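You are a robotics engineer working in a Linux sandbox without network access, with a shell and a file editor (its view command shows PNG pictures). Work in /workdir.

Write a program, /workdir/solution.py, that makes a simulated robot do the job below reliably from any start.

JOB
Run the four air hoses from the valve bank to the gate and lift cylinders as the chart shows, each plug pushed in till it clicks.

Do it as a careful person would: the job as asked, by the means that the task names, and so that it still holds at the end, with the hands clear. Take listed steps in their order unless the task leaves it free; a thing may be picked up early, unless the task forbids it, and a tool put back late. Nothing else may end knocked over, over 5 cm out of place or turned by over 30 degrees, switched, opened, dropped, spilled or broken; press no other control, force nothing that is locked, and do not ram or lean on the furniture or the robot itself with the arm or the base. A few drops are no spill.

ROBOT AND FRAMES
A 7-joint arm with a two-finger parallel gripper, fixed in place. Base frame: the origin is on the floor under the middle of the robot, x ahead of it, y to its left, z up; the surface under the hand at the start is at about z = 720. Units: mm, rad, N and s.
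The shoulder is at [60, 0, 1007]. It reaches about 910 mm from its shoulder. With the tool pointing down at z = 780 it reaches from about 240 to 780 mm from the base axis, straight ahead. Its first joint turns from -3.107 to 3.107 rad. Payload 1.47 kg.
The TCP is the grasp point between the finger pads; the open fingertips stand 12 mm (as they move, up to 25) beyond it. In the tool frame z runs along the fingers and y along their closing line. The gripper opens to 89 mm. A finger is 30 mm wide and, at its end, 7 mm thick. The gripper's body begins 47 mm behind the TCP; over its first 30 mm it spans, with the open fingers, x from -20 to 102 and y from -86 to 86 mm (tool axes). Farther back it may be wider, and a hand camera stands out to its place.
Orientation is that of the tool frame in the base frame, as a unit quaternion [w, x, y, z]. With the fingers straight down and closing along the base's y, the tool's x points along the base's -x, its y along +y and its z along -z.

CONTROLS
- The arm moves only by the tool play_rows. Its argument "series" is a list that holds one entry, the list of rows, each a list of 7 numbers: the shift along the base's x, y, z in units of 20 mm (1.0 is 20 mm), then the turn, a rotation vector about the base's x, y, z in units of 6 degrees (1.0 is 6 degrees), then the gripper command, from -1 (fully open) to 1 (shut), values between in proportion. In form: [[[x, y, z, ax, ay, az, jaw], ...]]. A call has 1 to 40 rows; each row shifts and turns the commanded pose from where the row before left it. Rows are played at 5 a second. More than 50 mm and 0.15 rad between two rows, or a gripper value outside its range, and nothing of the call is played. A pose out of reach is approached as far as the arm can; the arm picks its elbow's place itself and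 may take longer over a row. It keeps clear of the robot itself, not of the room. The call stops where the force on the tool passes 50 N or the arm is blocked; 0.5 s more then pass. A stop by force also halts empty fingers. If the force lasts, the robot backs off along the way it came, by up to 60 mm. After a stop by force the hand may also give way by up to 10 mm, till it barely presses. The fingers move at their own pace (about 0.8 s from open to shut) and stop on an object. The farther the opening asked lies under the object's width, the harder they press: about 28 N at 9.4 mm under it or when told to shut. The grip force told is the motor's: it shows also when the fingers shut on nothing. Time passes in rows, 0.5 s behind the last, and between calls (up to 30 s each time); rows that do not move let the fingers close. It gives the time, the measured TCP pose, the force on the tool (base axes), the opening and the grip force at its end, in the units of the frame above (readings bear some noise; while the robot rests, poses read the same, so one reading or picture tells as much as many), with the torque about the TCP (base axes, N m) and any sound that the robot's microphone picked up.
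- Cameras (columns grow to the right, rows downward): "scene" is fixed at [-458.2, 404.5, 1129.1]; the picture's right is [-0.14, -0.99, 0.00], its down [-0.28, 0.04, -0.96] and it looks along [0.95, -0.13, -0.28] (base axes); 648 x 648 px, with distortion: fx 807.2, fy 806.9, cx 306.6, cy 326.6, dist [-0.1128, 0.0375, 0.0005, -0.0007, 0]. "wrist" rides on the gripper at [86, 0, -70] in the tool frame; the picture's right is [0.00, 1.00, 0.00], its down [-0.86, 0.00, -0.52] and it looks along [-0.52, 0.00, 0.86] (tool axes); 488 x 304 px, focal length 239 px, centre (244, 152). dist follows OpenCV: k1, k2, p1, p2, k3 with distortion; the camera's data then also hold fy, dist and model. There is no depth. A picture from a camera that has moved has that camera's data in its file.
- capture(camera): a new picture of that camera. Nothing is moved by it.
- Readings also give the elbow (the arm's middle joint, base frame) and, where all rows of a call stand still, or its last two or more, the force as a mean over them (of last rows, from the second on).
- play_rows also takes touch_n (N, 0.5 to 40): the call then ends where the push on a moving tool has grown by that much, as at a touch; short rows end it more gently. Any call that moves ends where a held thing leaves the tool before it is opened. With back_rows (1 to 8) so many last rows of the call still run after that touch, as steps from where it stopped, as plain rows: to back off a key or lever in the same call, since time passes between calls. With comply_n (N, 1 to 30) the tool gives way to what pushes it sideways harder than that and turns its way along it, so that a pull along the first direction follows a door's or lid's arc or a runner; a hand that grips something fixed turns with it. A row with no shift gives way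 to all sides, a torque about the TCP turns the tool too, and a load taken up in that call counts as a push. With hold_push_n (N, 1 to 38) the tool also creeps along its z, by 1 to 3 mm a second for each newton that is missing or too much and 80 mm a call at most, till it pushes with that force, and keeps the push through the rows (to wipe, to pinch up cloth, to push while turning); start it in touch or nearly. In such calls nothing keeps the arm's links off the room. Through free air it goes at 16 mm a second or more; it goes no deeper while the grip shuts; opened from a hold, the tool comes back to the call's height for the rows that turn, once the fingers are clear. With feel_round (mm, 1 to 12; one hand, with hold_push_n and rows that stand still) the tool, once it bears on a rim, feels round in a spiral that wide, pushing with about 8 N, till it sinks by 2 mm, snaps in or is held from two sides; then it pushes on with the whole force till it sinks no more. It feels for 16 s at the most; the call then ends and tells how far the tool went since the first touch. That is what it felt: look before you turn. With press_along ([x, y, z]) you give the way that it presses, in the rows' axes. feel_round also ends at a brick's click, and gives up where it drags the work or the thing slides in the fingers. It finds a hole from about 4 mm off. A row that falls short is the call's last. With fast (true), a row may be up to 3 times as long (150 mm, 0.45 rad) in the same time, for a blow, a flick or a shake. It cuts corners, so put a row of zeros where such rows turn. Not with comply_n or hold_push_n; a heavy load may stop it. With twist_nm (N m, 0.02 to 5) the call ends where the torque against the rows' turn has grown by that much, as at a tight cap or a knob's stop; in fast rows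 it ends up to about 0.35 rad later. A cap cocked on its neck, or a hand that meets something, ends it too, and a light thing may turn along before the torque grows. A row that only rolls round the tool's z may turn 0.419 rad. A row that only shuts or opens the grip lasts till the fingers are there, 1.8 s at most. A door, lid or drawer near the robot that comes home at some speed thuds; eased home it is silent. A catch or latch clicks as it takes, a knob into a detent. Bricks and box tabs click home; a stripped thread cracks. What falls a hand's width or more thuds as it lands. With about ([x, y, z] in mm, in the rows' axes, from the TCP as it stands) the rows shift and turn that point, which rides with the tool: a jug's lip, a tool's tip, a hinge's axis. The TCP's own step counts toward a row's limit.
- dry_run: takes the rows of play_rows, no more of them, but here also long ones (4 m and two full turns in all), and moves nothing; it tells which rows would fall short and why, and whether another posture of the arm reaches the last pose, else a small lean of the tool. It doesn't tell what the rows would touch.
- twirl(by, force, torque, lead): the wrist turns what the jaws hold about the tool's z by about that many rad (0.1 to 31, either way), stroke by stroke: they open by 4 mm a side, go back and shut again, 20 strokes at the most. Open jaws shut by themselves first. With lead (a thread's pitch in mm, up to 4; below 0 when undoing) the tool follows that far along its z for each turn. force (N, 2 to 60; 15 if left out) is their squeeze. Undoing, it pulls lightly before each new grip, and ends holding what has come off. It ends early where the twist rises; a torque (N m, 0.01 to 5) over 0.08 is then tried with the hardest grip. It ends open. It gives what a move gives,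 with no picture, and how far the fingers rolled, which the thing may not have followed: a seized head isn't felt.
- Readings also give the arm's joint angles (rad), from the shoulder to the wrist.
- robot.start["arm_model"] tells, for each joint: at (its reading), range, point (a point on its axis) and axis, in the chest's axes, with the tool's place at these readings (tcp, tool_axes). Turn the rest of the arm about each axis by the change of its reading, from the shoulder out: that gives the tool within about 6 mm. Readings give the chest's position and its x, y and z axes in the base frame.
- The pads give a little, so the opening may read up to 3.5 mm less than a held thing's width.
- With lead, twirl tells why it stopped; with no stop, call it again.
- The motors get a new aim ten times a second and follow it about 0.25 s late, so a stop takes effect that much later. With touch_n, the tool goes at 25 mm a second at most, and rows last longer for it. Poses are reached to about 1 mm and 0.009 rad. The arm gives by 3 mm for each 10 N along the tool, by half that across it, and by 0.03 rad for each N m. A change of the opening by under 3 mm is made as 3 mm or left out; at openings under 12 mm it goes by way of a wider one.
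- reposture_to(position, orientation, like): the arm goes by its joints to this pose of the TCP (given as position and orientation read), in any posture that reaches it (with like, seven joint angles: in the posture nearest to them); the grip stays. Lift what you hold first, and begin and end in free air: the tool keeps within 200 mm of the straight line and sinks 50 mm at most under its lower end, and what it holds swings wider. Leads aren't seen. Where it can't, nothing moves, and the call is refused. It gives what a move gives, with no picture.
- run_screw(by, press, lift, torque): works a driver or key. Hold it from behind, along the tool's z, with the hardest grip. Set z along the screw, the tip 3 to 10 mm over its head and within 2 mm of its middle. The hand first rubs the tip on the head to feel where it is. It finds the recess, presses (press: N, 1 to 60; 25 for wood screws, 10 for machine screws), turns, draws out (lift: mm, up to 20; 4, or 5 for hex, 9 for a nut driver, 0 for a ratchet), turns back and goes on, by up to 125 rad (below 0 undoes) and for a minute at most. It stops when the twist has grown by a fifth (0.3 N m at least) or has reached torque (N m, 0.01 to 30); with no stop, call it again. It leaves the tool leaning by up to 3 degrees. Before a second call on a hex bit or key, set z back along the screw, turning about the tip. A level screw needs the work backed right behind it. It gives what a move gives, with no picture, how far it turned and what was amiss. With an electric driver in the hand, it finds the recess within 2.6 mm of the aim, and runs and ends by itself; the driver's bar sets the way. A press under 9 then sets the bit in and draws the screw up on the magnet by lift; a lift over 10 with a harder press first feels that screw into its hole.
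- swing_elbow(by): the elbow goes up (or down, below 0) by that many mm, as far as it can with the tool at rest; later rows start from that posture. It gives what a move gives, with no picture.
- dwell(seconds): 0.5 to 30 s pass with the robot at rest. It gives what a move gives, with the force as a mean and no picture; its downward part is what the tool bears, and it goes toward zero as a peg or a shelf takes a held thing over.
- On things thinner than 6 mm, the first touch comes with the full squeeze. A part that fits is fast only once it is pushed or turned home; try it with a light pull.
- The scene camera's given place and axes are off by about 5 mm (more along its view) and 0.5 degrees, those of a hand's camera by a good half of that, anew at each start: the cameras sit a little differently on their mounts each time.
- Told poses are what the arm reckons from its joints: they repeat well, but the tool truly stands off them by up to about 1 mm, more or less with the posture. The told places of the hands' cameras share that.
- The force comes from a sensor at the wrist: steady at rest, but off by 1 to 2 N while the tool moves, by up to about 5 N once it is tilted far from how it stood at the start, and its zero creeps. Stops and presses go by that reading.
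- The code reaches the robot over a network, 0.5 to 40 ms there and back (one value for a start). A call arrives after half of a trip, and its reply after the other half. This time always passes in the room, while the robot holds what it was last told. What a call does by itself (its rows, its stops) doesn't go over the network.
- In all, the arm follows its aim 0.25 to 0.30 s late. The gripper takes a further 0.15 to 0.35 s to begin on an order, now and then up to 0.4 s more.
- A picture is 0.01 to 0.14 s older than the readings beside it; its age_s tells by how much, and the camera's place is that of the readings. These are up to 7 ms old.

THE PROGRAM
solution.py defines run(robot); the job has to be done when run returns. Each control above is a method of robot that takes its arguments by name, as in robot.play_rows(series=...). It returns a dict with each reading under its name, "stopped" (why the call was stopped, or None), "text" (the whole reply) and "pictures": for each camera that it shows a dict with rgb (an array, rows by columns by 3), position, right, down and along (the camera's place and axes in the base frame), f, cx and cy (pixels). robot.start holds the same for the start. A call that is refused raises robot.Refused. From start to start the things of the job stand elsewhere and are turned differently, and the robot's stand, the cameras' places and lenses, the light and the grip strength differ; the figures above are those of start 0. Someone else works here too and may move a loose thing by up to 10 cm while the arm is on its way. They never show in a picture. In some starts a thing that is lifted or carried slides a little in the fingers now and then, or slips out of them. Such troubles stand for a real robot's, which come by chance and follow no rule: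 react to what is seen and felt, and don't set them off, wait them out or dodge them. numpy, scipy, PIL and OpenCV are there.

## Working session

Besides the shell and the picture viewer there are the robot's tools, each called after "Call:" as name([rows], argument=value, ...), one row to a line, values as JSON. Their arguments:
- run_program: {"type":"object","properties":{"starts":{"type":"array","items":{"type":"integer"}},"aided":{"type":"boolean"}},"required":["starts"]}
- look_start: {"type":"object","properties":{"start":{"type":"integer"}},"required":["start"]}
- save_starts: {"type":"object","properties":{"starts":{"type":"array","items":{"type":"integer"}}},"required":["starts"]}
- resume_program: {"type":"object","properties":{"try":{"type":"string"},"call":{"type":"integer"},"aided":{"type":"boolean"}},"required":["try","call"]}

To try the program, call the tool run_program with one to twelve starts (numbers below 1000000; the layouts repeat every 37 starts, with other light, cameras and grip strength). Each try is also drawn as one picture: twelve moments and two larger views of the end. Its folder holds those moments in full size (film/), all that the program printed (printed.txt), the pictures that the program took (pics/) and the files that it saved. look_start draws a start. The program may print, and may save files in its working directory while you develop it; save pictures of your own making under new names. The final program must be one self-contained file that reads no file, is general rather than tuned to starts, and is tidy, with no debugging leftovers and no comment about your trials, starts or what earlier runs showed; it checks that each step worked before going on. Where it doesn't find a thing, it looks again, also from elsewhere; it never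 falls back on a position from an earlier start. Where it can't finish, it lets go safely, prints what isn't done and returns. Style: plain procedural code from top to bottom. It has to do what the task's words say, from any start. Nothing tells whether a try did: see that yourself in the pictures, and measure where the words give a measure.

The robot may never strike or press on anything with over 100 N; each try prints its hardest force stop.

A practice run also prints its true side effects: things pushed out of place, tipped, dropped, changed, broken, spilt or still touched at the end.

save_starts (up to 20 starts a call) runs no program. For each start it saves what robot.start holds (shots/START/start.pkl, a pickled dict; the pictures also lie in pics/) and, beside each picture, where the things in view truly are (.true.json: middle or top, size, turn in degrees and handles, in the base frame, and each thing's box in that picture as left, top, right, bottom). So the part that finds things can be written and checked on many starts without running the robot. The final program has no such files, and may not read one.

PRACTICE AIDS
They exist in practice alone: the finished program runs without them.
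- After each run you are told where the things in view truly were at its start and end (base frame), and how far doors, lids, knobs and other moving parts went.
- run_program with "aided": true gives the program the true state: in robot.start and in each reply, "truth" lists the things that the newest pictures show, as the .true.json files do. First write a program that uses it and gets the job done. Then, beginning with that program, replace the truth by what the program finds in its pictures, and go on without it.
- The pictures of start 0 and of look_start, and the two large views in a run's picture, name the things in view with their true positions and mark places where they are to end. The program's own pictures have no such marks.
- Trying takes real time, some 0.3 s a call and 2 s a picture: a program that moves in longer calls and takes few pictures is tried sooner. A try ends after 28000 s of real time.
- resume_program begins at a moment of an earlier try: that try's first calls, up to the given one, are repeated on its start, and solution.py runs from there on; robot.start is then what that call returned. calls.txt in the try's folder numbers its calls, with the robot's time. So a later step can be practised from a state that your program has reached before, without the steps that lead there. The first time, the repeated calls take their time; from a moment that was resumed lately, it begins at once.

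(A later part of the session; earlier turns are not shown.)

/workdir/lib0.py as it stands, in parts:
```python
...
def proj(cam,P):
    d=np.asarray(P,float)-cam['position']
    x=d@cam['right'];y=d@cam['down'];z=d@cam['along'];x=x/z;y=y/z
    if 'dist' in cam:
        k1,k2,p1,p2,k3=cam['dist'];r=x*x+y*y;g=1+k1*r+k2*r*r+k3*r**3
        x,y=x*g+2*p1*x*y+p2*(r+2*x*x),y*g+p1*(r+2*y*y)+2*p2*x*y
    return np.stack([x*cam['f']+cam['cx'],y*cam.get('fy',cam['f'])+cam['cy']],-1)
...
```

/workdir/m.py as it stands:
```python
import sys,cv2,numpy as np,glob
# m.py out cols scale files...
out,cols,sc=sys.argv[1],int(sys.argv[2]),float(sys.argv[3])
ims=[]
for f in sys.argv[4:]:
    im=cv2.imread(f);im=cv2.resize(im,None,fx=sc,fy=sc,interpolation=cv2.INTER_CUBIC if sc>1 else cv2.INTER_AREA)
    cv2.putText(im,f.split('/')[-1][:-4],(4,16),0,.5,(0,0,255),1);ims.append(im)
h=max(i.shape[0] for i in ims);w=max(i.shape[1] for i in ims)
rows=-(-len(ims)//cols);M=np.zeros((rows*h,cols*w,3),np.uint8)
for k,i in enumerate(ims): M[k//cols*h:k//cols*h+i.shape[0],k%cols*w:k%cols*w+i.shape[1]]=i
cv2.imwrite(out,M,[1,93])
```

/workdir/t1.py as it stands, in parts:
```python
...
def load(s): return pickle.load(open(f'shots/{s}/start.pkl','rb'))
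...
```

View /workdir/runs/016_start19/film.png

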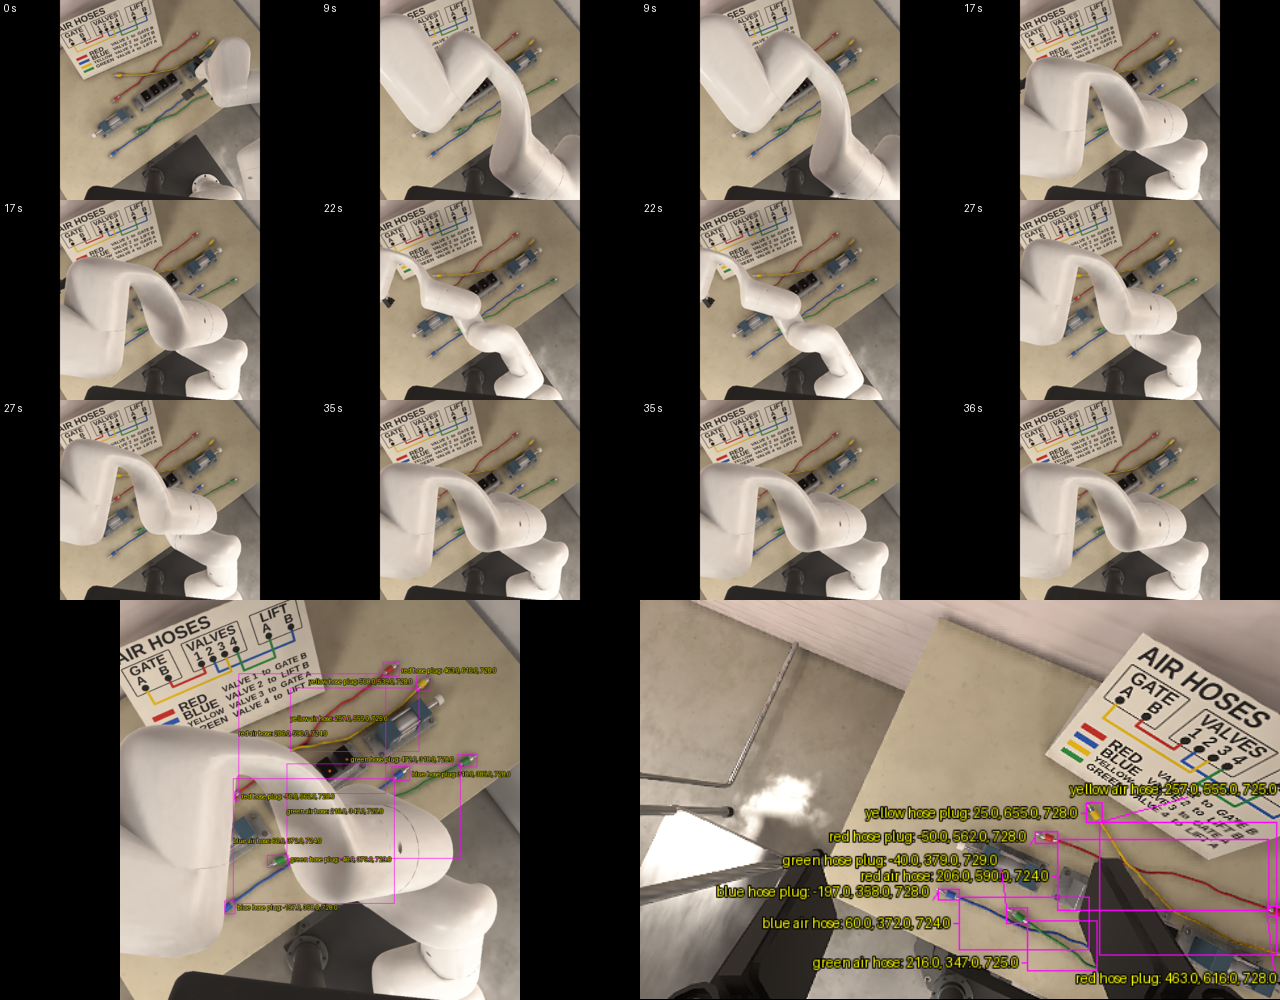

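```bash
cd /workdir && python3 - <<'E'
import pickle,numpy as np
np.set_printoptions(precision=3,suppress=True)
s=pickle.load(open('shots/19/start.pkl','rb'))
print(s.keys());print(s['arm_model']);print(s['text'][:1500])
for k in (0,13,25,2):
    s=pickle.load(open(f'shots/{k}/start.pkl','rb'));print(k,s['joint angles'],s['position'],s['pictures']['scene']['position'])
E
```

```text
dict_keys(['stopped', 'text', 'time', 'position', 'orientation', 'wrist_force', 'moment', 'width', 'grip_force', 'joint angles', 'elbow', 'chest position', 'chest axes', 'pictures', 'arm_model'])
{'at': [1.09991, -0.31172, 0.0075, 2.09527, 0.00349, 1.35595, -2.03296], 'range': [[-3.05433, 3.05433], [-2.02458, 2.05949], [-3.05433, 3.05433], [-0.05236, 3.15905], [-3.05433, 3.05433], [-1.65806, 3.10669], [-3.05433, 3.05433]], 'point': [[60.0, 0.0, 0.0], [60.0, 0.0, 0.0], [19.2, -80.1, 278.9], [41.5, -35.4, 295.0], [198.6, 278.7, 298.4], [198.6, 278.7, 298.4], [232.7, 346.8, 201.6]], 'axis': [[0.0, 0.0, 1.0], [-0.8911, 0.4537, 0.0], [-0.1392, -0.2733, 0.9518], [-0.8943, 0.4474, -0.0023], [0.4377, 0.874, -0.2111], [-0.894, 0.448, 0.0011], [0.0, 0.0024, -1.0]], 'slides': [False, False, False, False, False, False, False], 'tcp': [232.7, 347.2, 51.8], 'tool_axes': [[-1.0, 0.0024, 0.0], [0.0024, 1.0, 0.0024], [0.0, 0.0024, -1.0]]}
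time: 0.0
position: [232.5, 347.1, 1058.8]
orientation: [0.0, 0.001, 1.0, 0.001]
wrist_force: [0.0, 0.0, 0.0]
moment: [0.0, 0.0, 0.0]
width: 88.7
grip_force: 0.0
joint angles: [1.1, -0.312, 0.007, 2.096, 0.003, 1.356, -2.033]
elbow: [42.0, -34.9, 1302.0]
chest position: [0.1, -0.1, 1007.1]
chest axes: [[1.0, 0.0004, 0.0], [-0.0004, 1.0, 0.0], [0.0, 0.0, 1.0]]
0 [1.201, -0.59, -0.546, 2.131, -0.293, 1.532, -2.396] [364.7, 142.3, 1089.4] [-458.2  404.5 1129.1]
13 [0.646, -0.003, 0.01, 1.717, 0.0, 1.429, -2.485] [438.0, 291.4, 1081.5] [-425.7  120.7 1459.7]
25 [-1.145, -0.304, -0.003, 2.1, 0.0, 1.347, 1.993] [219.6, -354.8, 1054.7] [ 111.4  371.3 1356.5]
2 [0.672, 0.035, 0.049, 1.878, -0.002, 1.229, -2.419] [426.3, 321.4, 1009.1] [ 571.3 -196.  1782.3]
```

```bash
cd /workdir && python3 - <<'E'
import pickle,numpy as np
from lib0 import *
out=[]
for k in range(37):
    c=pickle.load(open(f'shots/{k}/start.pkl','rb'))['pictures']['scene']
    uv=proj(c,np.array([[0,200,1000.],[0,200,1400.]]));z=(np.array([0,200,1200.])-c['position'])@c['along']
    print(k,np.array(c['position']).round(),uv.round().tolist(),round(z)) if z>0 and (abs(uv-324)<380).all(1).any() else None
E
python3 m.py v/a.png 4 0.6 runs/014_start2/film/*[0].png shots/{1,4,6,11,12,18,21,22}/pics/000_scene.png 2>&1 | tail -1; ls runs/014_start2/film | head -3
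```

```text
0 [-458.  404. 1129.] [[532.0, 309.0], [575.0, -429.0]] 443
1 [-282.  517. 1180.] [[627.0, 362.0], [792.0, -536.0]] 340
2 [ 571. -196. 1782.] [[3.0, 138.0], [-189.0, -119.0]] 719
5 [-309.  651. 1133.] [[657.0, 272.0], [771.0, -397.0]] 424
6 [-148.  338. 1484.] [[321.0, 705.0], [339.0, 73.0]] 338
7 [-370.  296. 1293.] [[426.0, 452.0], [493.0, -340.0]] 374
9 [ 264.  204. 1793.] [[262.0, 666.0], [214.0, 900.0]] 536
10 [ 485.  244. 1784.] [[74.0, 248.0], [-90.0, 27.0]] 675
11 [-107.  552. 1084.] [[630.0, 323.0], [754.0, -860.0]] 299
12 [ 110.   88. 2180.] [[209.0, 607.0], [158.0, 636.0]] 923
13 [-426.  121. 1460.] [[426.0, 394.0], [507.0, -114.0]] 486
16 [-270.  245. 1473.] [[415.0, 607.0], [525.0, -21.0]] 378
17 [-155.  484. 1213.] [[518.0, 491.0], [648.0, -662.0]] 289
18 [  14.  632. 1386.] [[594.0, 430.0], [797.0, -258.0]] 415
19 [ -27.  286. 1788.] [[376.0, 527.0], [448.0, 584.0]] 567
20 [ 361.  -52. 1803.] [[-46.0, 477.0], [-366.0, 483.0]] 585
21 [ 229.   71. 1799.] [[98.0, 597.0], [-111.0, 678.0]] 549
22 [ 692. -206. 1750.] [[-3.0, 78.0], [-200.0, -214.0]] 725
23 [  19.  102. 1792.] [[245.0, 552.0], [187.0, 491.0]] 567
28 [-526.   47. 1243.] [[553.0, 332.0], [631.0, -315.0]] 488
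29 [ 225.  259. 1860.] [[126.0, 491.0], [-29.0, 543.0]] 642
30 [-431.  422. 1093.] [[556.0, 279.0], [601.0, -487.0]] 418
31 [-265.  261. 1461.] [[408.0, 550.0], [522.0, -105.0]] 370
34 [ 220.  504. 1885.] [[589.0, 649.0], [761.0, 492.0]] 682
35 [-527.  322. 1478.] [[555.0, 298.0], [708.0, -219.0]] 542

00_0s.png
01_26s.png
02_51s.png
```

View /workdir/v/a.png

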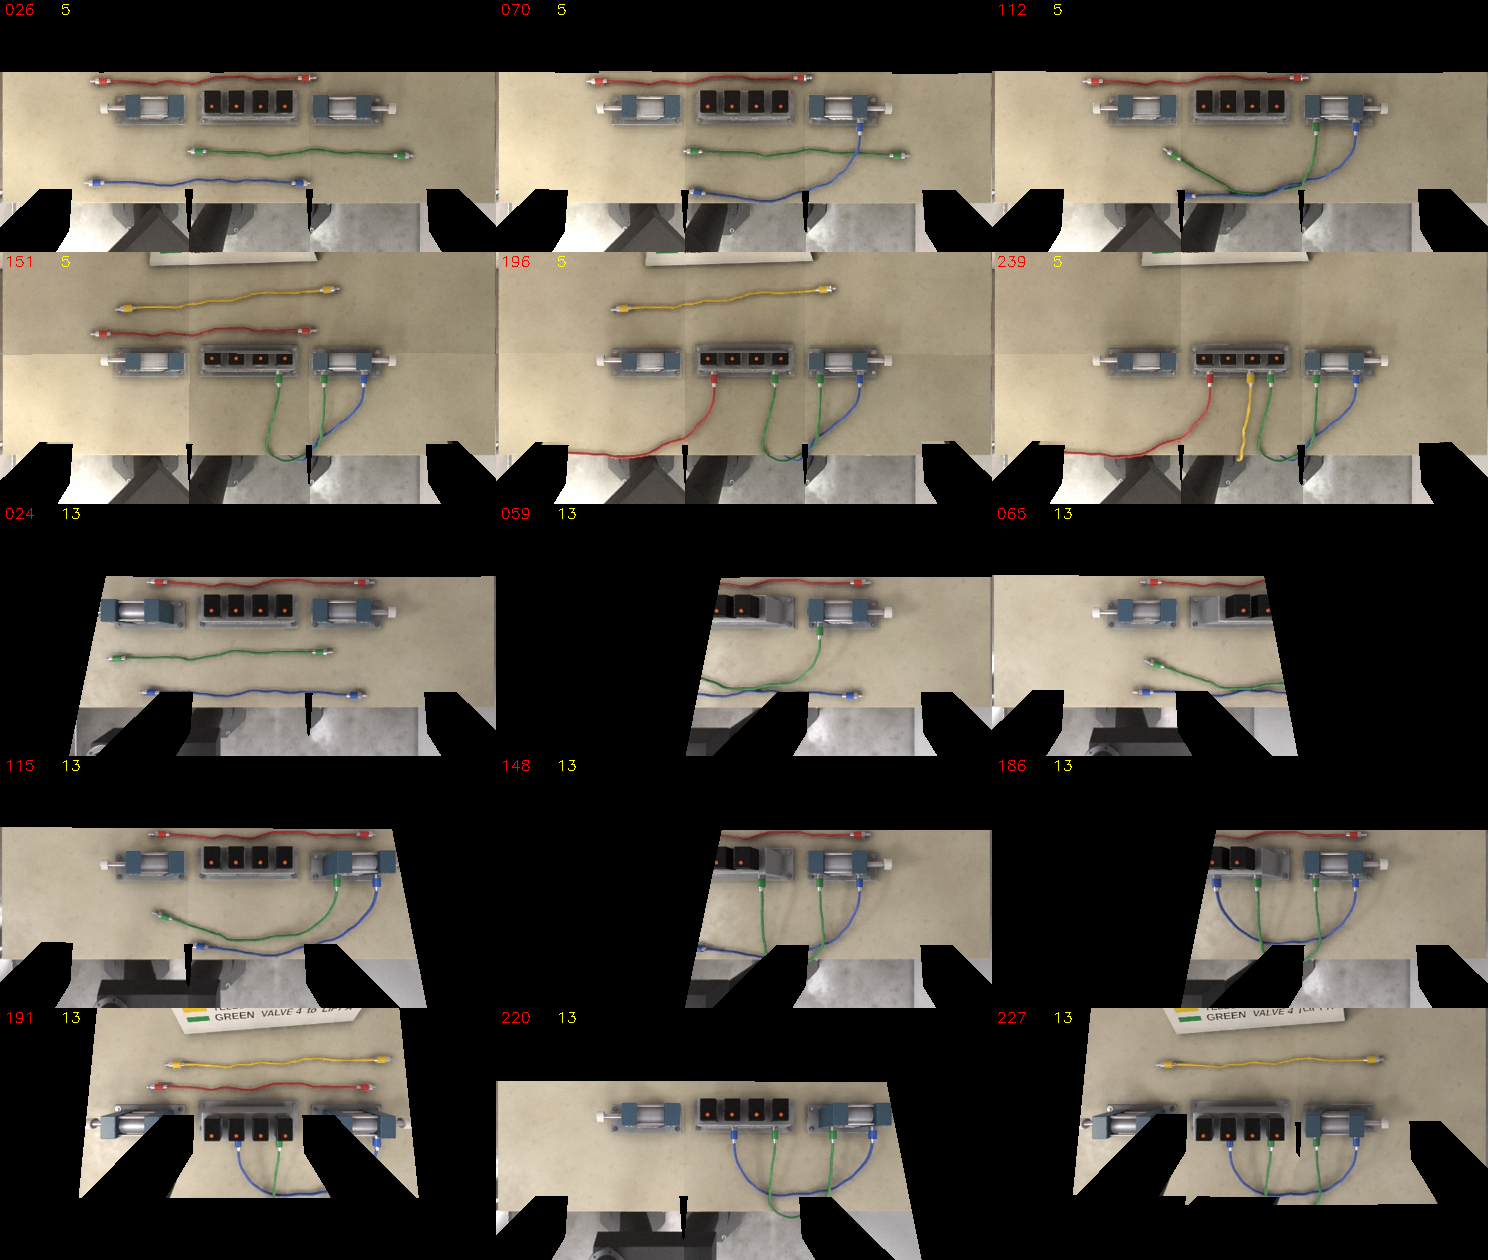

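```bash
cd /workdir && ls && wc -l src/* && cat src/a_head.py src/b_motion.py
```

```text
b1.txt
b2.txt
base.py
build.sh
dev.py
lib0.py
m.py
mont.py
pan.py
pics
res.py
rows.pkl
runs
shots
solution.py
src
start0
t1.py
t10.py
t11.py
t2.py
t3.py
t4.py
t5.py
t6.py
t7.py
t8.py
t9.py
v
z.py
  157 src/a_head.py
  150 src/b_motion.py
  160 src/c_fixtures.py
  176 src/d_plugs.py
  172 src/e_grasp.py
  150 src/f_carry.py
   94 src/g_main.py
   31 src/z_debug.py
   16 src/z_test1.py
   18 src/z_test2.py
   27 src/z_test3.py
 1151 total
"""Runs the four air hoses from the valve bank to the gate and lift cylinders.

The program finds the row of fixtures, calibrates the hand camera on it, and then, plug
by plug, looks, picks, pushes the plug in till it clicks and tries it with a light pull.

Row frame: the origin lies on the bench under the middle of the valve bank's front face;
u runs along the row towards the lift cylinder, n into the ports and z up. Units: mm, rad, N.
"""
import itertools

import cv2
import numpy as np
from scipy import ndimage
from scipy.optimize import least_squares
from scipy.spatial import cKDTree
from scipy.spatial.transform import Rotation

# The chart: each hose with its valve port and its cylinder port.
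CHART = {
    "red": ("valve 1", "gate B"),
    "blue": ("valve 2", "lift B"),
    "yellow": ("valve 3", "gate A"),
    "green": ("valve 4", "lift A"),
}

# The fixtures, in the row frame.
BENCH_Z = 720.0
PORT_Z = 42.0
PORT_U = {
    "gate A": -290.0, "gate B": -200.0,
    "valve 1": -69.0, "valve 2": -23.0, "valve 3": 23.0, "valve 4": 69.0,
    "lift A": 200.0, "lift B": 290.0,
}
BUTTONS = np.array([[u, 18.3, 101.5] for u in (-69.0, -23.0, 23.0, 69.0)])
BODIES = np.array([  # from u, to u, from n, to n, top
    [-125, 125, -11, 61, 4], [-97, 97, 0, 50, 70], [-84, 84, 6, 46, 102],
    [156, 334, -12, 62, 4], [184, 216, 0, 50, 70], [216, 274, 2, 48, 66], [274, 306, 0, 50, 70], [306, 364, 12, 38, 55],
    [-334, -156, -12, 62, 4], [-216, -184, 0, 50, 70], [-274, -216, 2, 48, 66], [-306, -274, 0, 50, 70],
    [-364, -306, 12, 38, 55],
], float)

# The hoses. A plug's centre is the middle of its coloured sleeve; its axis points to its tip.
HUES = {"red": (0.92, 0.06), "blue": (-0.38, 0.68), "yellow": (0.13, -1.0), "green": (-0.70, -0.38)}
HOSE_RADIUS = 3.0
HOSE_LENGTH = 502.0
PLUG_RADIUS = 8.0
PLUG_NOSE = 32.0
SEATED_DEPTH = 18.3

# The robot.
SHOULDER = np.array([60.0, 0.0, 1007.0])
CAMERA_IN_TOOL = np.array([86.0, 0.0, -70.0])
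FULL_OPENING = 89.0
PICK_OPENING = 22.0
FINGERTIP = 24.5
UP = np.array([0.0, 0.0, 1.0])

# What the program has learned in this run.
state = {}


class Trouble(Exception):
    """A step did not work."""


# ---------------------------------------------------------------- frames and cameras

def wrap(angle):
    return (angle + np.pi) % (2 * np.pi) - np.pi


def unit(vector):
    return vector / np.linalg.norm(vector, axis=-1, keepdims=True)


def heading(vector):
    return np.arctan2(vector[1], vector[0])


def level(angle):
    return np.array([np.cos(angle), np.sin(angle), 0.0])


def turn_matrix(rotation_vector):
    return Rotation.from_rotvec(rotation_vector).as_matrix()


def turn_vector(matrix):
    return Rotation.from_matrix(matrix).as_rotvec()


def tool_axes(yaw, lean=0.0, roll=0.0):
    """Fingers down and the camera towards yaw; lean lifts the camera, roll lifts a finger."""
    x = level(yaw)
    upright = np.column_stack([x, np.cross(-UP, x), -UP])
    return upright @ turn_matrix([0.0, lean, 0.0]) @ turn_matrix([roll, 0.0, 0.0])


def row_to_base(points, row=None):
    x, y, inward = state["row"] if row is None else row
    axes = np.array([level(inward - np.pi / 2), level(inward), UP])
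    return np.asarray(points, float) @ axes + [x, y, BENCH_Z]


def base_to_row(points):
    x, y, inward = state["row"]
    axes = np.array([level(inward - np.pi / 2), level(inward), UP])
    return (np.asarray(points, float) - [x, y, BENCH_Z]) @ axes.T


def remounted(camera, mount):
    """The camera's data, corrected by a shift and a turn in its own axes."""
    axes = np.column_stack([camera["right"], camera["down"], camera["along"]])
    right, down, along = (axes @ turn_matrix(mount[3:])).T
    return dict(camera, position=camera["position"] + axes @ mount[:3], right=right, down=down, along=along)


def project(camera, points):
    offset = np.asarray(points, float) - camera["position"]
    depth = np.maximum(offset @ camera["along"], 1e-3)
    x = offset @ camera["right"] / depth
    y = offset @ camera["down"] / depth
    return np.stack([x * camera["f"] + camera["cx"], y * camera["f"] + camera["cy"]], -1)


def pixel_rays(camera, pixels):
    pixels = np.asarray(pixels, float).reshape(-1, 2)
    if "dist" in camera:
        lens = np.array([[camera["f"], 0, camera["cx"]], [0, camera["fy"], camera["cy"]], [0, 0, 1.0]])
        flat = cv2.undistortPoints(pixels[:, None], lens, np.asarray(camera["dist"], float))[:, 0]
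    else:
        flat = (pixels - [camera["cx"], camera["cy"]]) / camera["f"]
    return unit(flat[:, :1] * camera["right"] + flat[:, 1:] * camera["down"] + camera["along"])


def pixels_at_height(camera, pixels, z):
    rays = pixel_rays(camera, pixels)
    reach = (z - camera["position"][2]) / np.minimum(rays[:, 2], -1e-3)
    return camera["position"] + rays * reach[:, None]


def sample(image, pixels):
    """The image's values at pixel places of any shape; zero outside the picture."""
    places = [pixels[..., 1], pixels[..., 0]]
    return ndimage.map_coordinates(image, places, order=1, output=float)


def in_clear_view(pixels, margin=6):
    """Whether hand-camera pixels lie in the picture and beside the open fingers."""
    column, row = pixels[..., 0], pixels[..., 1]
    inside = (column > margin) & (column < 487 - margin) & (row > margin) & (row < 303 - margin)
    aside = np.abs(column - 244)
    finger = (row > 187 - margin) & (aside > 82 - margin + np.maximum(row - 240, 0) * 0.6)
    finger &= aside < 128 + margin + (row - 187) * 0.95
    return inside & ~finger


# ---------------------------------------------------------------- moving the arm

def note_reading(reply):
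    w, x, y, z = reply["orientation"]
    state["position"] = np.array(reply["position"], float)
    state["axes"] = Rotation.from_quat([x, y, z, w]).as_matrix()
    state["reading"] = reply
    return reply


def jaw_command(opening):
    return float(np.clip(1 - 2 * opening / FULL_OPENING, -1, 1))


def make_row(shift=(0, 0, 0), turn=(0, 0, 0)):
    return [*(float(v) / 20 for v in shift), *(float(np.degrees(v)) / 6 for v in turn), state["jaw"]]


def play(robot, rows, **options):
    """Plays any number of rows, up to the first call that is stopped."""
    for first in range(0, len(rows), 40):
        reply = note_reading(robot.play_rows(series=[rows[first:first + 40]], **options))
        if reply["stopped"]:
            break
    return reply


def set_opening(robot, opening):
    state["jaw"] = jaw_command(opening)
    return play(robot, [make_row()] * 3)


def bearing(position):
    return heading(position - SHOULDER)


def reach_margin(position, axes):
    """About how far the wrist stays inside the ring that the arm can bring it to."""
    behind = position - 247.0 * axes[:, 2] - SHOULDER
    along = behind @ axes[:, 2]
    across = np.linalg.norm(behind - along * axes[:, 2])
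    distance = np.hypot(along, across - 76.0)
    return min(638.0 - distance, distance - 135.0)


def yaw_and_tilt(axes):
    """Splits the tool's axes into a yaw with the fingers down and a tilt about a level axis."""
    hinge = np.cross(-UP, axes[:, 2])
    angle = np.arctan2(np.linalg.norm(hinge), -axes[2, 2])
    tilt = hinge / max(np.linalg.norm(hinge), 1e-9) * angle
    return heading((turn_matrix(-tilt) @ axes)[:, 0]), tilt


def rows_through(poses, step):
    """Rows from the present pose through the given ones; the wrist never turns across its stop."""
    position, axes = state["position"], state["axes"]
    yaw, tilt = yaw_and_tilt(axes)
    wrist = state["reading"]["joint angles"][6]
    yaw = bearing(position) - wrist - wrap(bearing(position) - yaw - wrist)
    rows = []
    for goal, goal_axes in poses:
        goal_yaw, goal_tilt = yaw_and_tilt(goal_axes)
        goal_yaw = bearing(goal) - wrap(bearing(goal) - goal_yaw)
        if abs(wrap(goal_yaw - yaw)) < 0.2:
            goal_yaw = yaw + wrap(goal_yaw - yaw)
        turning = np.hypot(goal_yaw - yaw, 1.2 * np.linalg.norm(goal_tilt - tilt))
        count = int(max(1, np.ceil(np.linalg.norm(goal - position) / step), np.ceil(turning / 0.13)))
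        start = position
        berth = min(np.hypot(*(start - SHOULDER)[:2]), np.hypot(*(goal - SHOULDER)[:2]), 260.0)
        for share in np.arange(1, count + 1) / count:
            point = start + share * (goal - start)
            point = point + level(bearing(point)) * max(0.0, berth - np.hypot(*(point - SHOULDER)[:2]))
            now = turn_matrix(tilt + share * (goal_tilt - tilt)) @ tool_axes(yaw + share * (goal_yaw - yaw))
            rows.append(make_row(point - position, turn_vector(now @ axes.T)))
            position, axes = point, now
        yaw, tilt = goal_yaw, goal_tilt
    return rows


def move_through(robot, poses, step=36.0, **options):
    """Moves through the poses; raises Trouble if the tool does not get to the last."""
    goal, goal_axes = poses[-1]
    reply = play(robot, rows_through(poses, step), **options)
    missing = np.linalg.norm(state["position"] - goal)
    askew = np.linalg.norm(turn_vector(state["axes"] @ goal_axes.T))
    if missing > 6 or askew > 0.06:
        raise Trouble(f"the hand fell {missing:.0f} mm short ({reply['stopped'] or 'out of reach'})")
    return reply


def move_to(robot, position, axes=None, **options):
    return move_through(robot, [(position, state["axes"] if axes is None else axes)], **options)


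def settle_at(robot, position, axes, tolerance=0.45):
    """Moves to a pose and takes out what is left of the servo's error."""
    for _ in range(4):
        move_to(robot, position, axes)
        if np.linalg.norm(state["position"] - position) < tolerance:
            break


def travel_to(robot, position, axes, height=150.0):
    """Goes to a pose by way of a height above the fixtures."""
    floor = BENCH_Z + height
    poses = [(position, axes)]
    if position[2] < floor:
        poses.insert(0, (np.array([*position[:2], floor]), axes))
    if state["position"][2] < floor - 2:
        poses.insert(0, (np.array([*state["position"][:2], floor]), state["axes"]))
    return move_through(robot, poses)


def straighten_arm(robot):
    """Puts the elbow back in the upright plane through the hand, if it has wandered."""
    joints = list(state["reading"]["joint angles"])
    if abs(joints[2]) < 0.45:
        return
    like = [bearing(state["position"]), joints[1], 0.0, joints[3], 0.0, joints[5], joints[6]]
    like[6] += wrap(like[0] - yaw_and_tilt(state["axes"])[0] - like[6])
    try:
        note_reading(robot.reposture_to(position=state["reading"]["position"],
                                        orientation=state["reading"]["orientation"],
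                                        like=[float(v) for v in like]))
    except robot.Refused:
        pass


def take_picture(robot):
    raw = robot.capture(camera="wrist")["pictures"]["wrist"]
    return remounted(raw, state["mount"])


def viewing_pose(target, distance, axes, slant=0.5):
    """The tool pose that has the target at that distance from the camera, slant off the fingers."""
    sight = np.array([-np.sin(slant), 0.0, np.cos(slant)])
    return target - axes @ (CAMERA_IN_TOOL + distance * sight), axes


def within_reach(position, axes, margin=15.0):
    """The pose, moved level towards or away from the shoulder till the arm can take it."""
    outward = level(bearing(position))
    for shift in sorted(range(-300, 201, 10), key=abs):
        moved = position + outward * shift
        wrist = moved - 247.0 * axes[:, 2] - SHOULDER
        if reach_margin(moved, axes) > margin and wrist @ outward > 200:
            return moved, axes
    raise Trouble("a place is out of reach")
```

```bash
cd /workdir && cat src/c_fixtures.py src/d_plugs.py
```

```text
# ---------------------------------------------------------------- finding the fixtures

def orange_spots(rgb):
    """Pixel places of small orange spots on a dark ground: the buttons of the valves."""
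    image = cv2.GaussianBlur(rgb.astype(np.float32), (0, 0), 0.7)
    red, green, blue = cv2.split(image)
    glow = red - blue
    peaks = (glow == ndimage.maximum_filter(glow, 7)) & (glow > 14) & (red > 1.12 * green) & (green > blue)
    ground = np.percentile(red, 70)
    circle = np.column_stack([np.cos(np.arange(12) * np.pi / 6), np.sin(np.arange(12) * np.pi / 6)])
    spots = []
    for row, column in np.argwhere(peaks):
        for radius in (3.5, 5.5, 8.0):
            ring = np.array([column, row]) + radius * circle
            if sample(glow, ring).max() < 0.55 * glow[row, column] and np.median(sample(red, ring)) < 0.5 * ground:
                spots.append((column, row))
                break
    return np.array(spots, float).reshape(-1, 2)


def row_from_buttons(camera):
    """The row's place (x, y, inward heading) from four buttons in line, or None."""
    spots = orange_spots(camera["rgb"])
    if len(spots) < 4:
        return None
    points = pixels_at_height(camera, spots, BENCH_Z + BUTTONS[0, 2])
    tree = cKDTree(points)
    span = BUTTONS[-1, 0] - BUTTONS[0, 0]
    best, found = 9.0, None
    for first, last in itertools.combinations(points, 2):
        stretch = abs(np.linalg.norm(last - first) - span)
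        gaps, _ = tree.query([first + (last - first) / 3, last - (last - first) / 3])
        error = gaps.max() + 0.3 * stretch
        middle = (first + last) / 2
        if error < best and np.hypot(*middle[:2]) < 1000:
            inward = unit(np.cross(UP, last - first))
            inward *= np.sign(inward @ middle)
            origin = middle - inward * BUTTONS[0, 1]
            best, found = error, np.array([origin[0], origin[1], heading(inward)])
    return found


def find_row(robot):
    """Finds the valve bank roughly: in the first pictures, else by looking round."""
    found = [row_from_buttons(camera) for camera in robot.start["pictures"].values()]
    found = [row for row in found if row is not None]
    first = bearing(state["position"])
    guesses = [row_to_base(BUTTONS.mean(0), row) for row in found]
    for radius in (480.0, 600.0):
        for swing in (0.0, -0.6, 0.6, -1.2, 1.2):
            angle = np.clip(first + swing, -1.1, 1.6)
            guesses.append(SHOULDER + radius * level(angle) + UP * (BENCH_Z + BUTTONS[0, 2] - SHOULDER[2]))
    for guess in guesses:
        travel_to(robot, *within_reach(*viewing_pose(guess, 300.0, tool_axes(bearing(guess), 0.3), 0.35)))
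        straighten_arm(robot)
        camera = take_picture(robot)
        row = row_from_buttons(camera)
        if row is not None:
            state["row"] = row
            return camera
    raise Trouble("the valve bank was not found")


def find_disc(camera, centre, normal, kind, search):
    """Pixel place of a port (dark) or button (orange) near where it is expected, or None."""
    sight = camera["position"] - centre
    if unit(sight) @ normal < 0.33 or np.linalg.norm(sight) > 380 or not in_clear_view(project(camera, centre), 10):
        return None
    first = level(state["row"][2] - np.pi / 2)
    second = np.cross(normal, first)
    b, a = np.mgrid[-16:16.1:0.25, -16:16.1:0.25]
    pixels = project(camera, centre + a[..., None] * first + b[..., None] * second)
    rgb = camera["rgb"].astype(float)
    if kind == "button":
        patch = sample(rgb[..., 0] - rgb[..., 2], pixels)
    else:
        patch = -60 * np.log(sample(rgb[..., 1] + rgb[..., 2], pixels) + 30)
    blob = ndimage.gaussian_filter(patch, 7) - ndimage.gaussian_filter(patch, 14)
    peak = np.unravel_index(np.where(np.hypot(a, b) < search, blob, -np.inf).argmax(), blob.shape)
    spot = np.array([a[peak], b[peak]])
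    for _ in range(3):
        radius = np.hypot(a - spot[0], b - spot[1])
        ground, core = np.median(patch[(radius > 5.5) & (radius < 7)]), np.median(patch[radius < 1.5])
        if core - ground < 8:
            return None
        weight = np.clip(2 * (patch - ground) / (core - ground) - 0.5, 0, 1) * (radius < 5.5)
        spot = np.array([np.average(a, weights=weight), np.average(b, weights=weight)])
    if not 4.5 < np.sqrt(weight.sum() / np.pi) / 2 < 9.5:
        return None
    return project(camera, centre + spot[0] * first + spot[1] * second)


def landmarks(row, shifts):
    """Ports, then buttons, in the base frame; shifts moves each cylinder along u and n."""
    ports = np.array([[u, 0.0, PORT_Z] for u in PORT_U.values()])
    ports[:2, :2] += shifts[:2]
    ports[-2:, :2] += shifts[2:]
    return row_to_base(np.vstack([ports, BUTTONS]), row)


def fit_fixtures(cameras):
    """Fits the row's place and the camera's mount to the ports and buttons in the pictures."""
    values = np.concatenate([state["row"], np.zeros(10)])
    spread = np.array([3.0] * 4 + [2.5] * 3 + [0.006] * 3)
    for search, trusted in ((9.0, "button"), (7.0, "both"), (4.0, "both")):
        points = landmarks(values[:3], values[3:7])
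        seen = []
        for index, camera in enumerate(cameras):
            for k, point in enumerate(points):
                kind, normal = ("port", -level(values[2])) if k < len(PORT_U) else ("button", UP)
                if trusted in (kind, "both"):
                    pixel = find_disc(remounted(camera, values[7:]), point, normal, kind, search)
                    if pixel is not None:
                        seen.append((index, k, pixel))
        if len(seen) < 4:
            return False

        def misfit(trial):
            places = landmarks(trial[:3], trial[3:7])
            fixed = [remounted(camera, trial[7:]) for camera in cameras]
            errors = [project(fixed[index], places[k]) - pixel for index, k, pixel in seen]
            return np.concatenate([np.ravel(errors) / 0.6, trial[3:] / spread])

        fit = least_squares(misfit, values, loss="soft_l1", x_scale=np.concatenate([[2, 2, 0.01], spread]))
        values = fit.x
        state["row"] = values[:3]
    good = np.hypot(*fit.fun[:2 * len(seen)].reshape(-1, 2).T) < 2.5
    confirmed = {k for (_, k, _), ok in zip(seen, good) if ok}
    log("fit", len(seen), good.sum(), sorted(confirmed), np.round(values[:10], 1), np.degrees(values[10:]).round(2), np.sqrt(np.mean(fit.fun[:2 * len(seen)] ** 2)) * .6)  # DEBUG
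    state["mount"] = values[7:]
    state["ports"] = dict(zip(PORT_U, landmarks(values[:3], values[3:7])))
    return all(confirmed & group for group in ({0, 1}, {2, 3, 4, 5}, {6, 7}))


def look_at_ports(robot, u, aside=0.0):
    """A picture of the front face at u, from the robot's side."""
    target = row_to_base([u, 0.0, PORT_Z])
    facing = state["row"][2] + np.pi + aside
    wrist = np.clip(wrap(bearing(target) - facing), -2.55, 2.55)
    travel_to(robot, *viewing_pose(target, 205.0, tool_axes(bearing(target) - wrist, -0.25), 0.47), height=130.0)
    return take_picture(robot)


def survey_fixtures(robot):
    """Finds the ports to about a millimetre, and how the hand camera sits on its mount."""
    cameras = [find_row(robot)]
    buttons = row_to_base(BUTTONS.mean(0))
    for wrist in (-1.3, 0.6):
        travel_to(robot, *viewing_pose(buttons, 185.0, tool_axes(bearing(buttons) - wrist)))
        cameras.append(take_picture(robot))
        closer = row_from_buttons(cameras[-1])
        state["row"] = state["row"] if closer is None else closer
    for aside in (0.0, 0.45, -0.45):
        cameras += [look_at_ports(robot, u, aside) for u in (245.0, 0.0, -245.0)]
        if fit_fixtures(cameras):
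            return
        state["mount"] = np.zeros(6)
    raise Trouble("the ports were not found")


# ---------------------------------------------------------------- finding plugs and hoses

def tints(rgb):
    logs = np.log(cv2.GaussianBlur(rgb.astype(np.float32), (0, 0), 0.5) + 10)
    return np.stack([logs[..., 0] - logs[..., 1], logs[..., 2] - logs[..., 1]], -1)


def learn_bench_tint(cameras):
    """The bench's colour in this light; the hoses' colours are taken relative to it."""
    u, n = np.mgrid[-450:451:10, -170:171:10]
    points = row_to_base(np.stack([u, n, 0 * u], -1)[np.abs(n - 25) > 75])
    values = []
    for camera in cameras:
        pixels = project(camera, points)
        column, row = pixels[in_clear_view(pixels)].round().astype(int).T
        values.append(tints(camera["rgb"])[row, column])
    state["bench tint"] = np.median(np.vstack(values), axis=0)


def colour_share(camera, colour):
    """For each pixel, from 0 to 1, how much of it has that hose's colour."""
    if colour not in camera:
        tint = tints(camera["rgb"]) - state["bench tint"]
        hue = np.array(HUES[colour])
        along = tint @ hue / (hue @ hue)
        across = np.abs(tint @ [hue[1], -hue[0]]) / (hue @ hue)
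        lit = np.clip((camera["rgb"].max(-1) - 18.0) / 14, 0, 1)
        camera[colour] = np.clip((along - np.maximum(2 * across - 0.45, 0) - 0.25) / 0.5, 0, 1) * lit
    return camera[colour]


def bench_grid(middle, half, step):
    x, y = np.mgrid[-half:half + step:step, -half:half + step:step]
    return np.stack([middle[0] + x, middle[1] + y, np.full(x.shape, middle[2])], -1)


def open_view(camera):
    """The pixels that show neither the fingers nor the fixtures."""
    if "open view" not in camera:
        row, column = np.indices(camera["rgb"].shape[:2])
        view = in_clear_view(np.stack([column, row], -1), 0).astype(np.uint8)
        for left, right, front, back, top in BODIES[BODIES[:, 4] > 10]:
            corners = row_to_base(list(itertools.product((left, right), (front, back), (0, top))))
            if ((corners - camera["position"]) @ camera["along"]).min() > 5:
                cv2.fillConvexPoly(view, cv2.convexHull(project(camera, corners).round().astype(np.int32)), 0)
        camera["open view"] = view
    return camera["open view"]


def seen_on(camera, points, colour):
    """The colour's share at points in the room; zero where the hand camera doesn't see them."""
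    pixels = project(camera, points)
    return sample(colour_share(camera, colour), pixels) * sample(open_view(camera), pixels)


def hose_points(cameras, middle, half, step):
    """For each colour, the places on the bench that its hose covers, each in the steepest view."""
    grid = bench_grid([*middle[:2], BENCH_Z + HOSE_RADIUS + 1], half, step).reshape(-1, 3)
    u, n, _ = base_to_row(grid).T
    grid = grid[(n > -260) & (n < 250) & (np.abs(u) < 650)]
    slants = [np.hypot(*(grid - camera["position"])[:, :2].T) / (camera["position"][2] - BENCH_Z)
              + 10 * (sample(open_view(camera), project(camera, grid)) < 0.99) for camera in cameras]
    best = np.argmin(slants, axis=0), np.arange(len(grid))
    return {colour: grid[np.array([seen_on(camera, grid, colour) for camera in cameras])[best] > 0.5]
            for colour in CHART}


def plugs_in_picture(camera, colour):
    """Plugs of that colour that lie on the bench: a coloured sleeve with the hose on one side."""
    grid = bench_grid([*camera["position"][:2], BENCH_Z + PLUG_RADIUS], 1.3 * (camera["position"][2] - BENCH_Z), 2.0)
    disc = np.hypot(*np.mgrid[-3:4, -3:4]) < 3.3
    core = ndimage.gaussian_filter(cv2.filter2D(seen_on(camera, grid, colour), -1, disc / disc.sum()), 1.0)
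    angles = np.arange(0, 2 * np.pi, np.pi / 36)
    forward = np.array([level(angle) for angle in angles])[:, None]
    sideways = np.cross(UP, forward)
    plugs = []
    for peak in np.argwhere((core == ndimage.maximum_filter(core, 9)) & (core > 0.62)):
        near = np.argwhere(core[max(peak[0] - 5, 0):peak[0] + 6, max(peak[1] - 5, 0):peak[1] + 6] > 0.9 * core[tuple(peak)])
        centre = grid[tuple((near + np.maximum(peak - 5, 0)).T)].mean(0)

        def cover(xs, ys):
            x, y = (values.reshape(-1, 1) for values in np.meshgrid(xs, ys))
            return seen_on(camera, centre + x * forward + y * sideways, colour).mean(1)

        surround = cover([-6, 0, 6], [-16, 16]) + cover([18, 24], [-4, 0, 4])
        across = np.arange(-12, 13, 3)
        narrows = cover([-14, -18, -22, -26], across) < 0.6 * cover([-4, 0, 4], across)
        stub = cover([-23, -26, -29], [-1, 1])
        score = cover([-8, -4, 0, 4, 8], [-5, 0, 5]) + stub - surround
        best = score.argmax()
        u, n, _ = base_to_row(centre)
        if score[best] > 0.85 and surround[best] < 0.4 and narrows[best] and -280 < n < 285 and abs(u) < 650:
            sight = centre - camera["position"]
            plugs.append(dict(colour=colour, centre=centre, axis=forward[best, 0],
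                              quality=score[best] - np.hypot(*sight[:2]) / -sight[2]))
    return plugs


def seated_centre(port):
    return state["ports"][port] - SEATED_DEPTH * level(state["row"][2])


def loose_plugs(cameras):
    """The plugs in the pictures, each once, without those that sit in their ports."""
    found = []
    for camera, colour in itertools.product(cameras, CHART):
        seated = [pixels_at_height(camera, project(camera, seated_centre(port)), BENCH_Z + PLUG_RADIUS)[0]
                  for port in CHART[colour] if port in state["done"]]
        found += [plug for plug in plugs_in_picture(camera, colour)
                  if all(np.linalg.norm(plug["centre"] - place) > 16 for place in seated)]
    plugs = []
    for plug in sorted(found, key=lambda plug: -plug["quality"]):
        same = [other for other in plugs if other["colour"] == plug["colour"]]
        if len(same) < len(open_ports(plug["colour"])):
            if all(np.linalg.norm(other["centre"] - plug["centre"]) > 30 for other in same):
                plugs.append(plug)
    return plugs


def open_ports(colour):
    """The ports that this hose has still to go into, from left to right."""
    return sorted(set(CHART[colour]) - state["done"], key=PORT_U.get)


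def cylinder_cover(camera, pixels, centre, axis, span, radii):
    """How much of each pixel a piece of the plug covers."""
    side = unit(np.cross(axis, camera["position"] - centre))
    angles = np.arange(16)[:, None] * np.pi / 8
    rim = np.cos(angles) * side + np.sin(angles) * np.cross(axis, side)
    points = project(camera, np.vstack([centre + x * axis + radius * rim for x, radius in zip(span, radii)]))
    hull = points[cv2.convexHull(points.astype(np.float32), returnPoints=False)[:, 0]]
    edges = np.roll(hull, -1, 0) - hull
    normals = unit(np.column_stack([edges[:, 1], -edges[:, 0]]))
    outside = (pixels @ normals.T - (hull * normals).sum(1)).max(1)
    return 0.5 - 0.5 * np.tanh(outside / 0.9)


def drawn_plug(camera, pixels, centre, axis):
    """The share of the hose's colour that a plug in that pose gives the pixels."""
    sleeve = cylinder_cover(camera, pixels, centre, axis, (-10, 10), (PLUG_RADIUS, PLUG_RADIUS))
    stub = cylinder_cover(camera, pixels, centre, axis, (-24, -18), (HOSE_RADIUS, HOSE_RADIUS))
    tail = cylinder_cover(camera, pixels, centre, axis, (-18, -10), (3.5, 5.0))
    ahead = (camera["position"] - centre) @ axis
    if ahead < -10:
        return np.maximum(sleeve * (1 - tail), stub)
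    collar = cylinder_cover(camera, pixels, centre, axis, (10, 18), (PLUG_RADIUS, PLUG_RADIUS))
    return np.maximum(sleeve * (1 - collar * (ahead > 10)), stub * (1 - tail))


def fit_plug(cameras, plug, freedom):
    """Fits a plug's pose to pictures. freedom: how far it may well be off in x, y, z, yaw and pitch."""
    colour, start = plug["colour"], plug["centre"]
    views = []
    for camera in cameras:
        scale = camera["f"] / ((start - camera["position"]) @ camera["along"])
        middle = project(camera, start - 4 * plug["axis"])
        offsets = np.stack(np.mgrid[-60:61, -60:61], -1).reshape(-1, 2)
        pixels = middle.round() + offsets[np.hypot(*offsets.T) < 27 * scale]
        pixels = pixels[in_clear_view(pixels, 1)]
        views.append((camera, pixels, sample(colour_share(camera, colour), pixels)))

    def pose(values):
        pitch = np.arcsin(plug["axis"][2]) + values[4]
        return start + values[:3], np.cos(pitch) * level(heading(plug["axis"]) + values[3]) + np.sin(pitch) * UP

    def misfit(values):
        errors = [drawn_plug(camera, pixels, *pose(values)) - seen for camera, pixels, seen in views]
        return np.concatenate(errors + [0.7 * values / freedom])

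    values = least_squares(misfit, np.zeros(5), x_scale=[1, 1, 1, 0.05, 0.05], max_nfev=40).x
    centre, axis = pose(values)
    drawn = [drawn_plug(camera, pixels, centre, axis) for camera, pixels, _ in views]
    match = min((shape @ seen) / max(shape @ shape, 1.0) for shape, (_, _, seen) in zip(drawn, views))
    return dict(plug, centre=centre, axis=axis, match=match)
```

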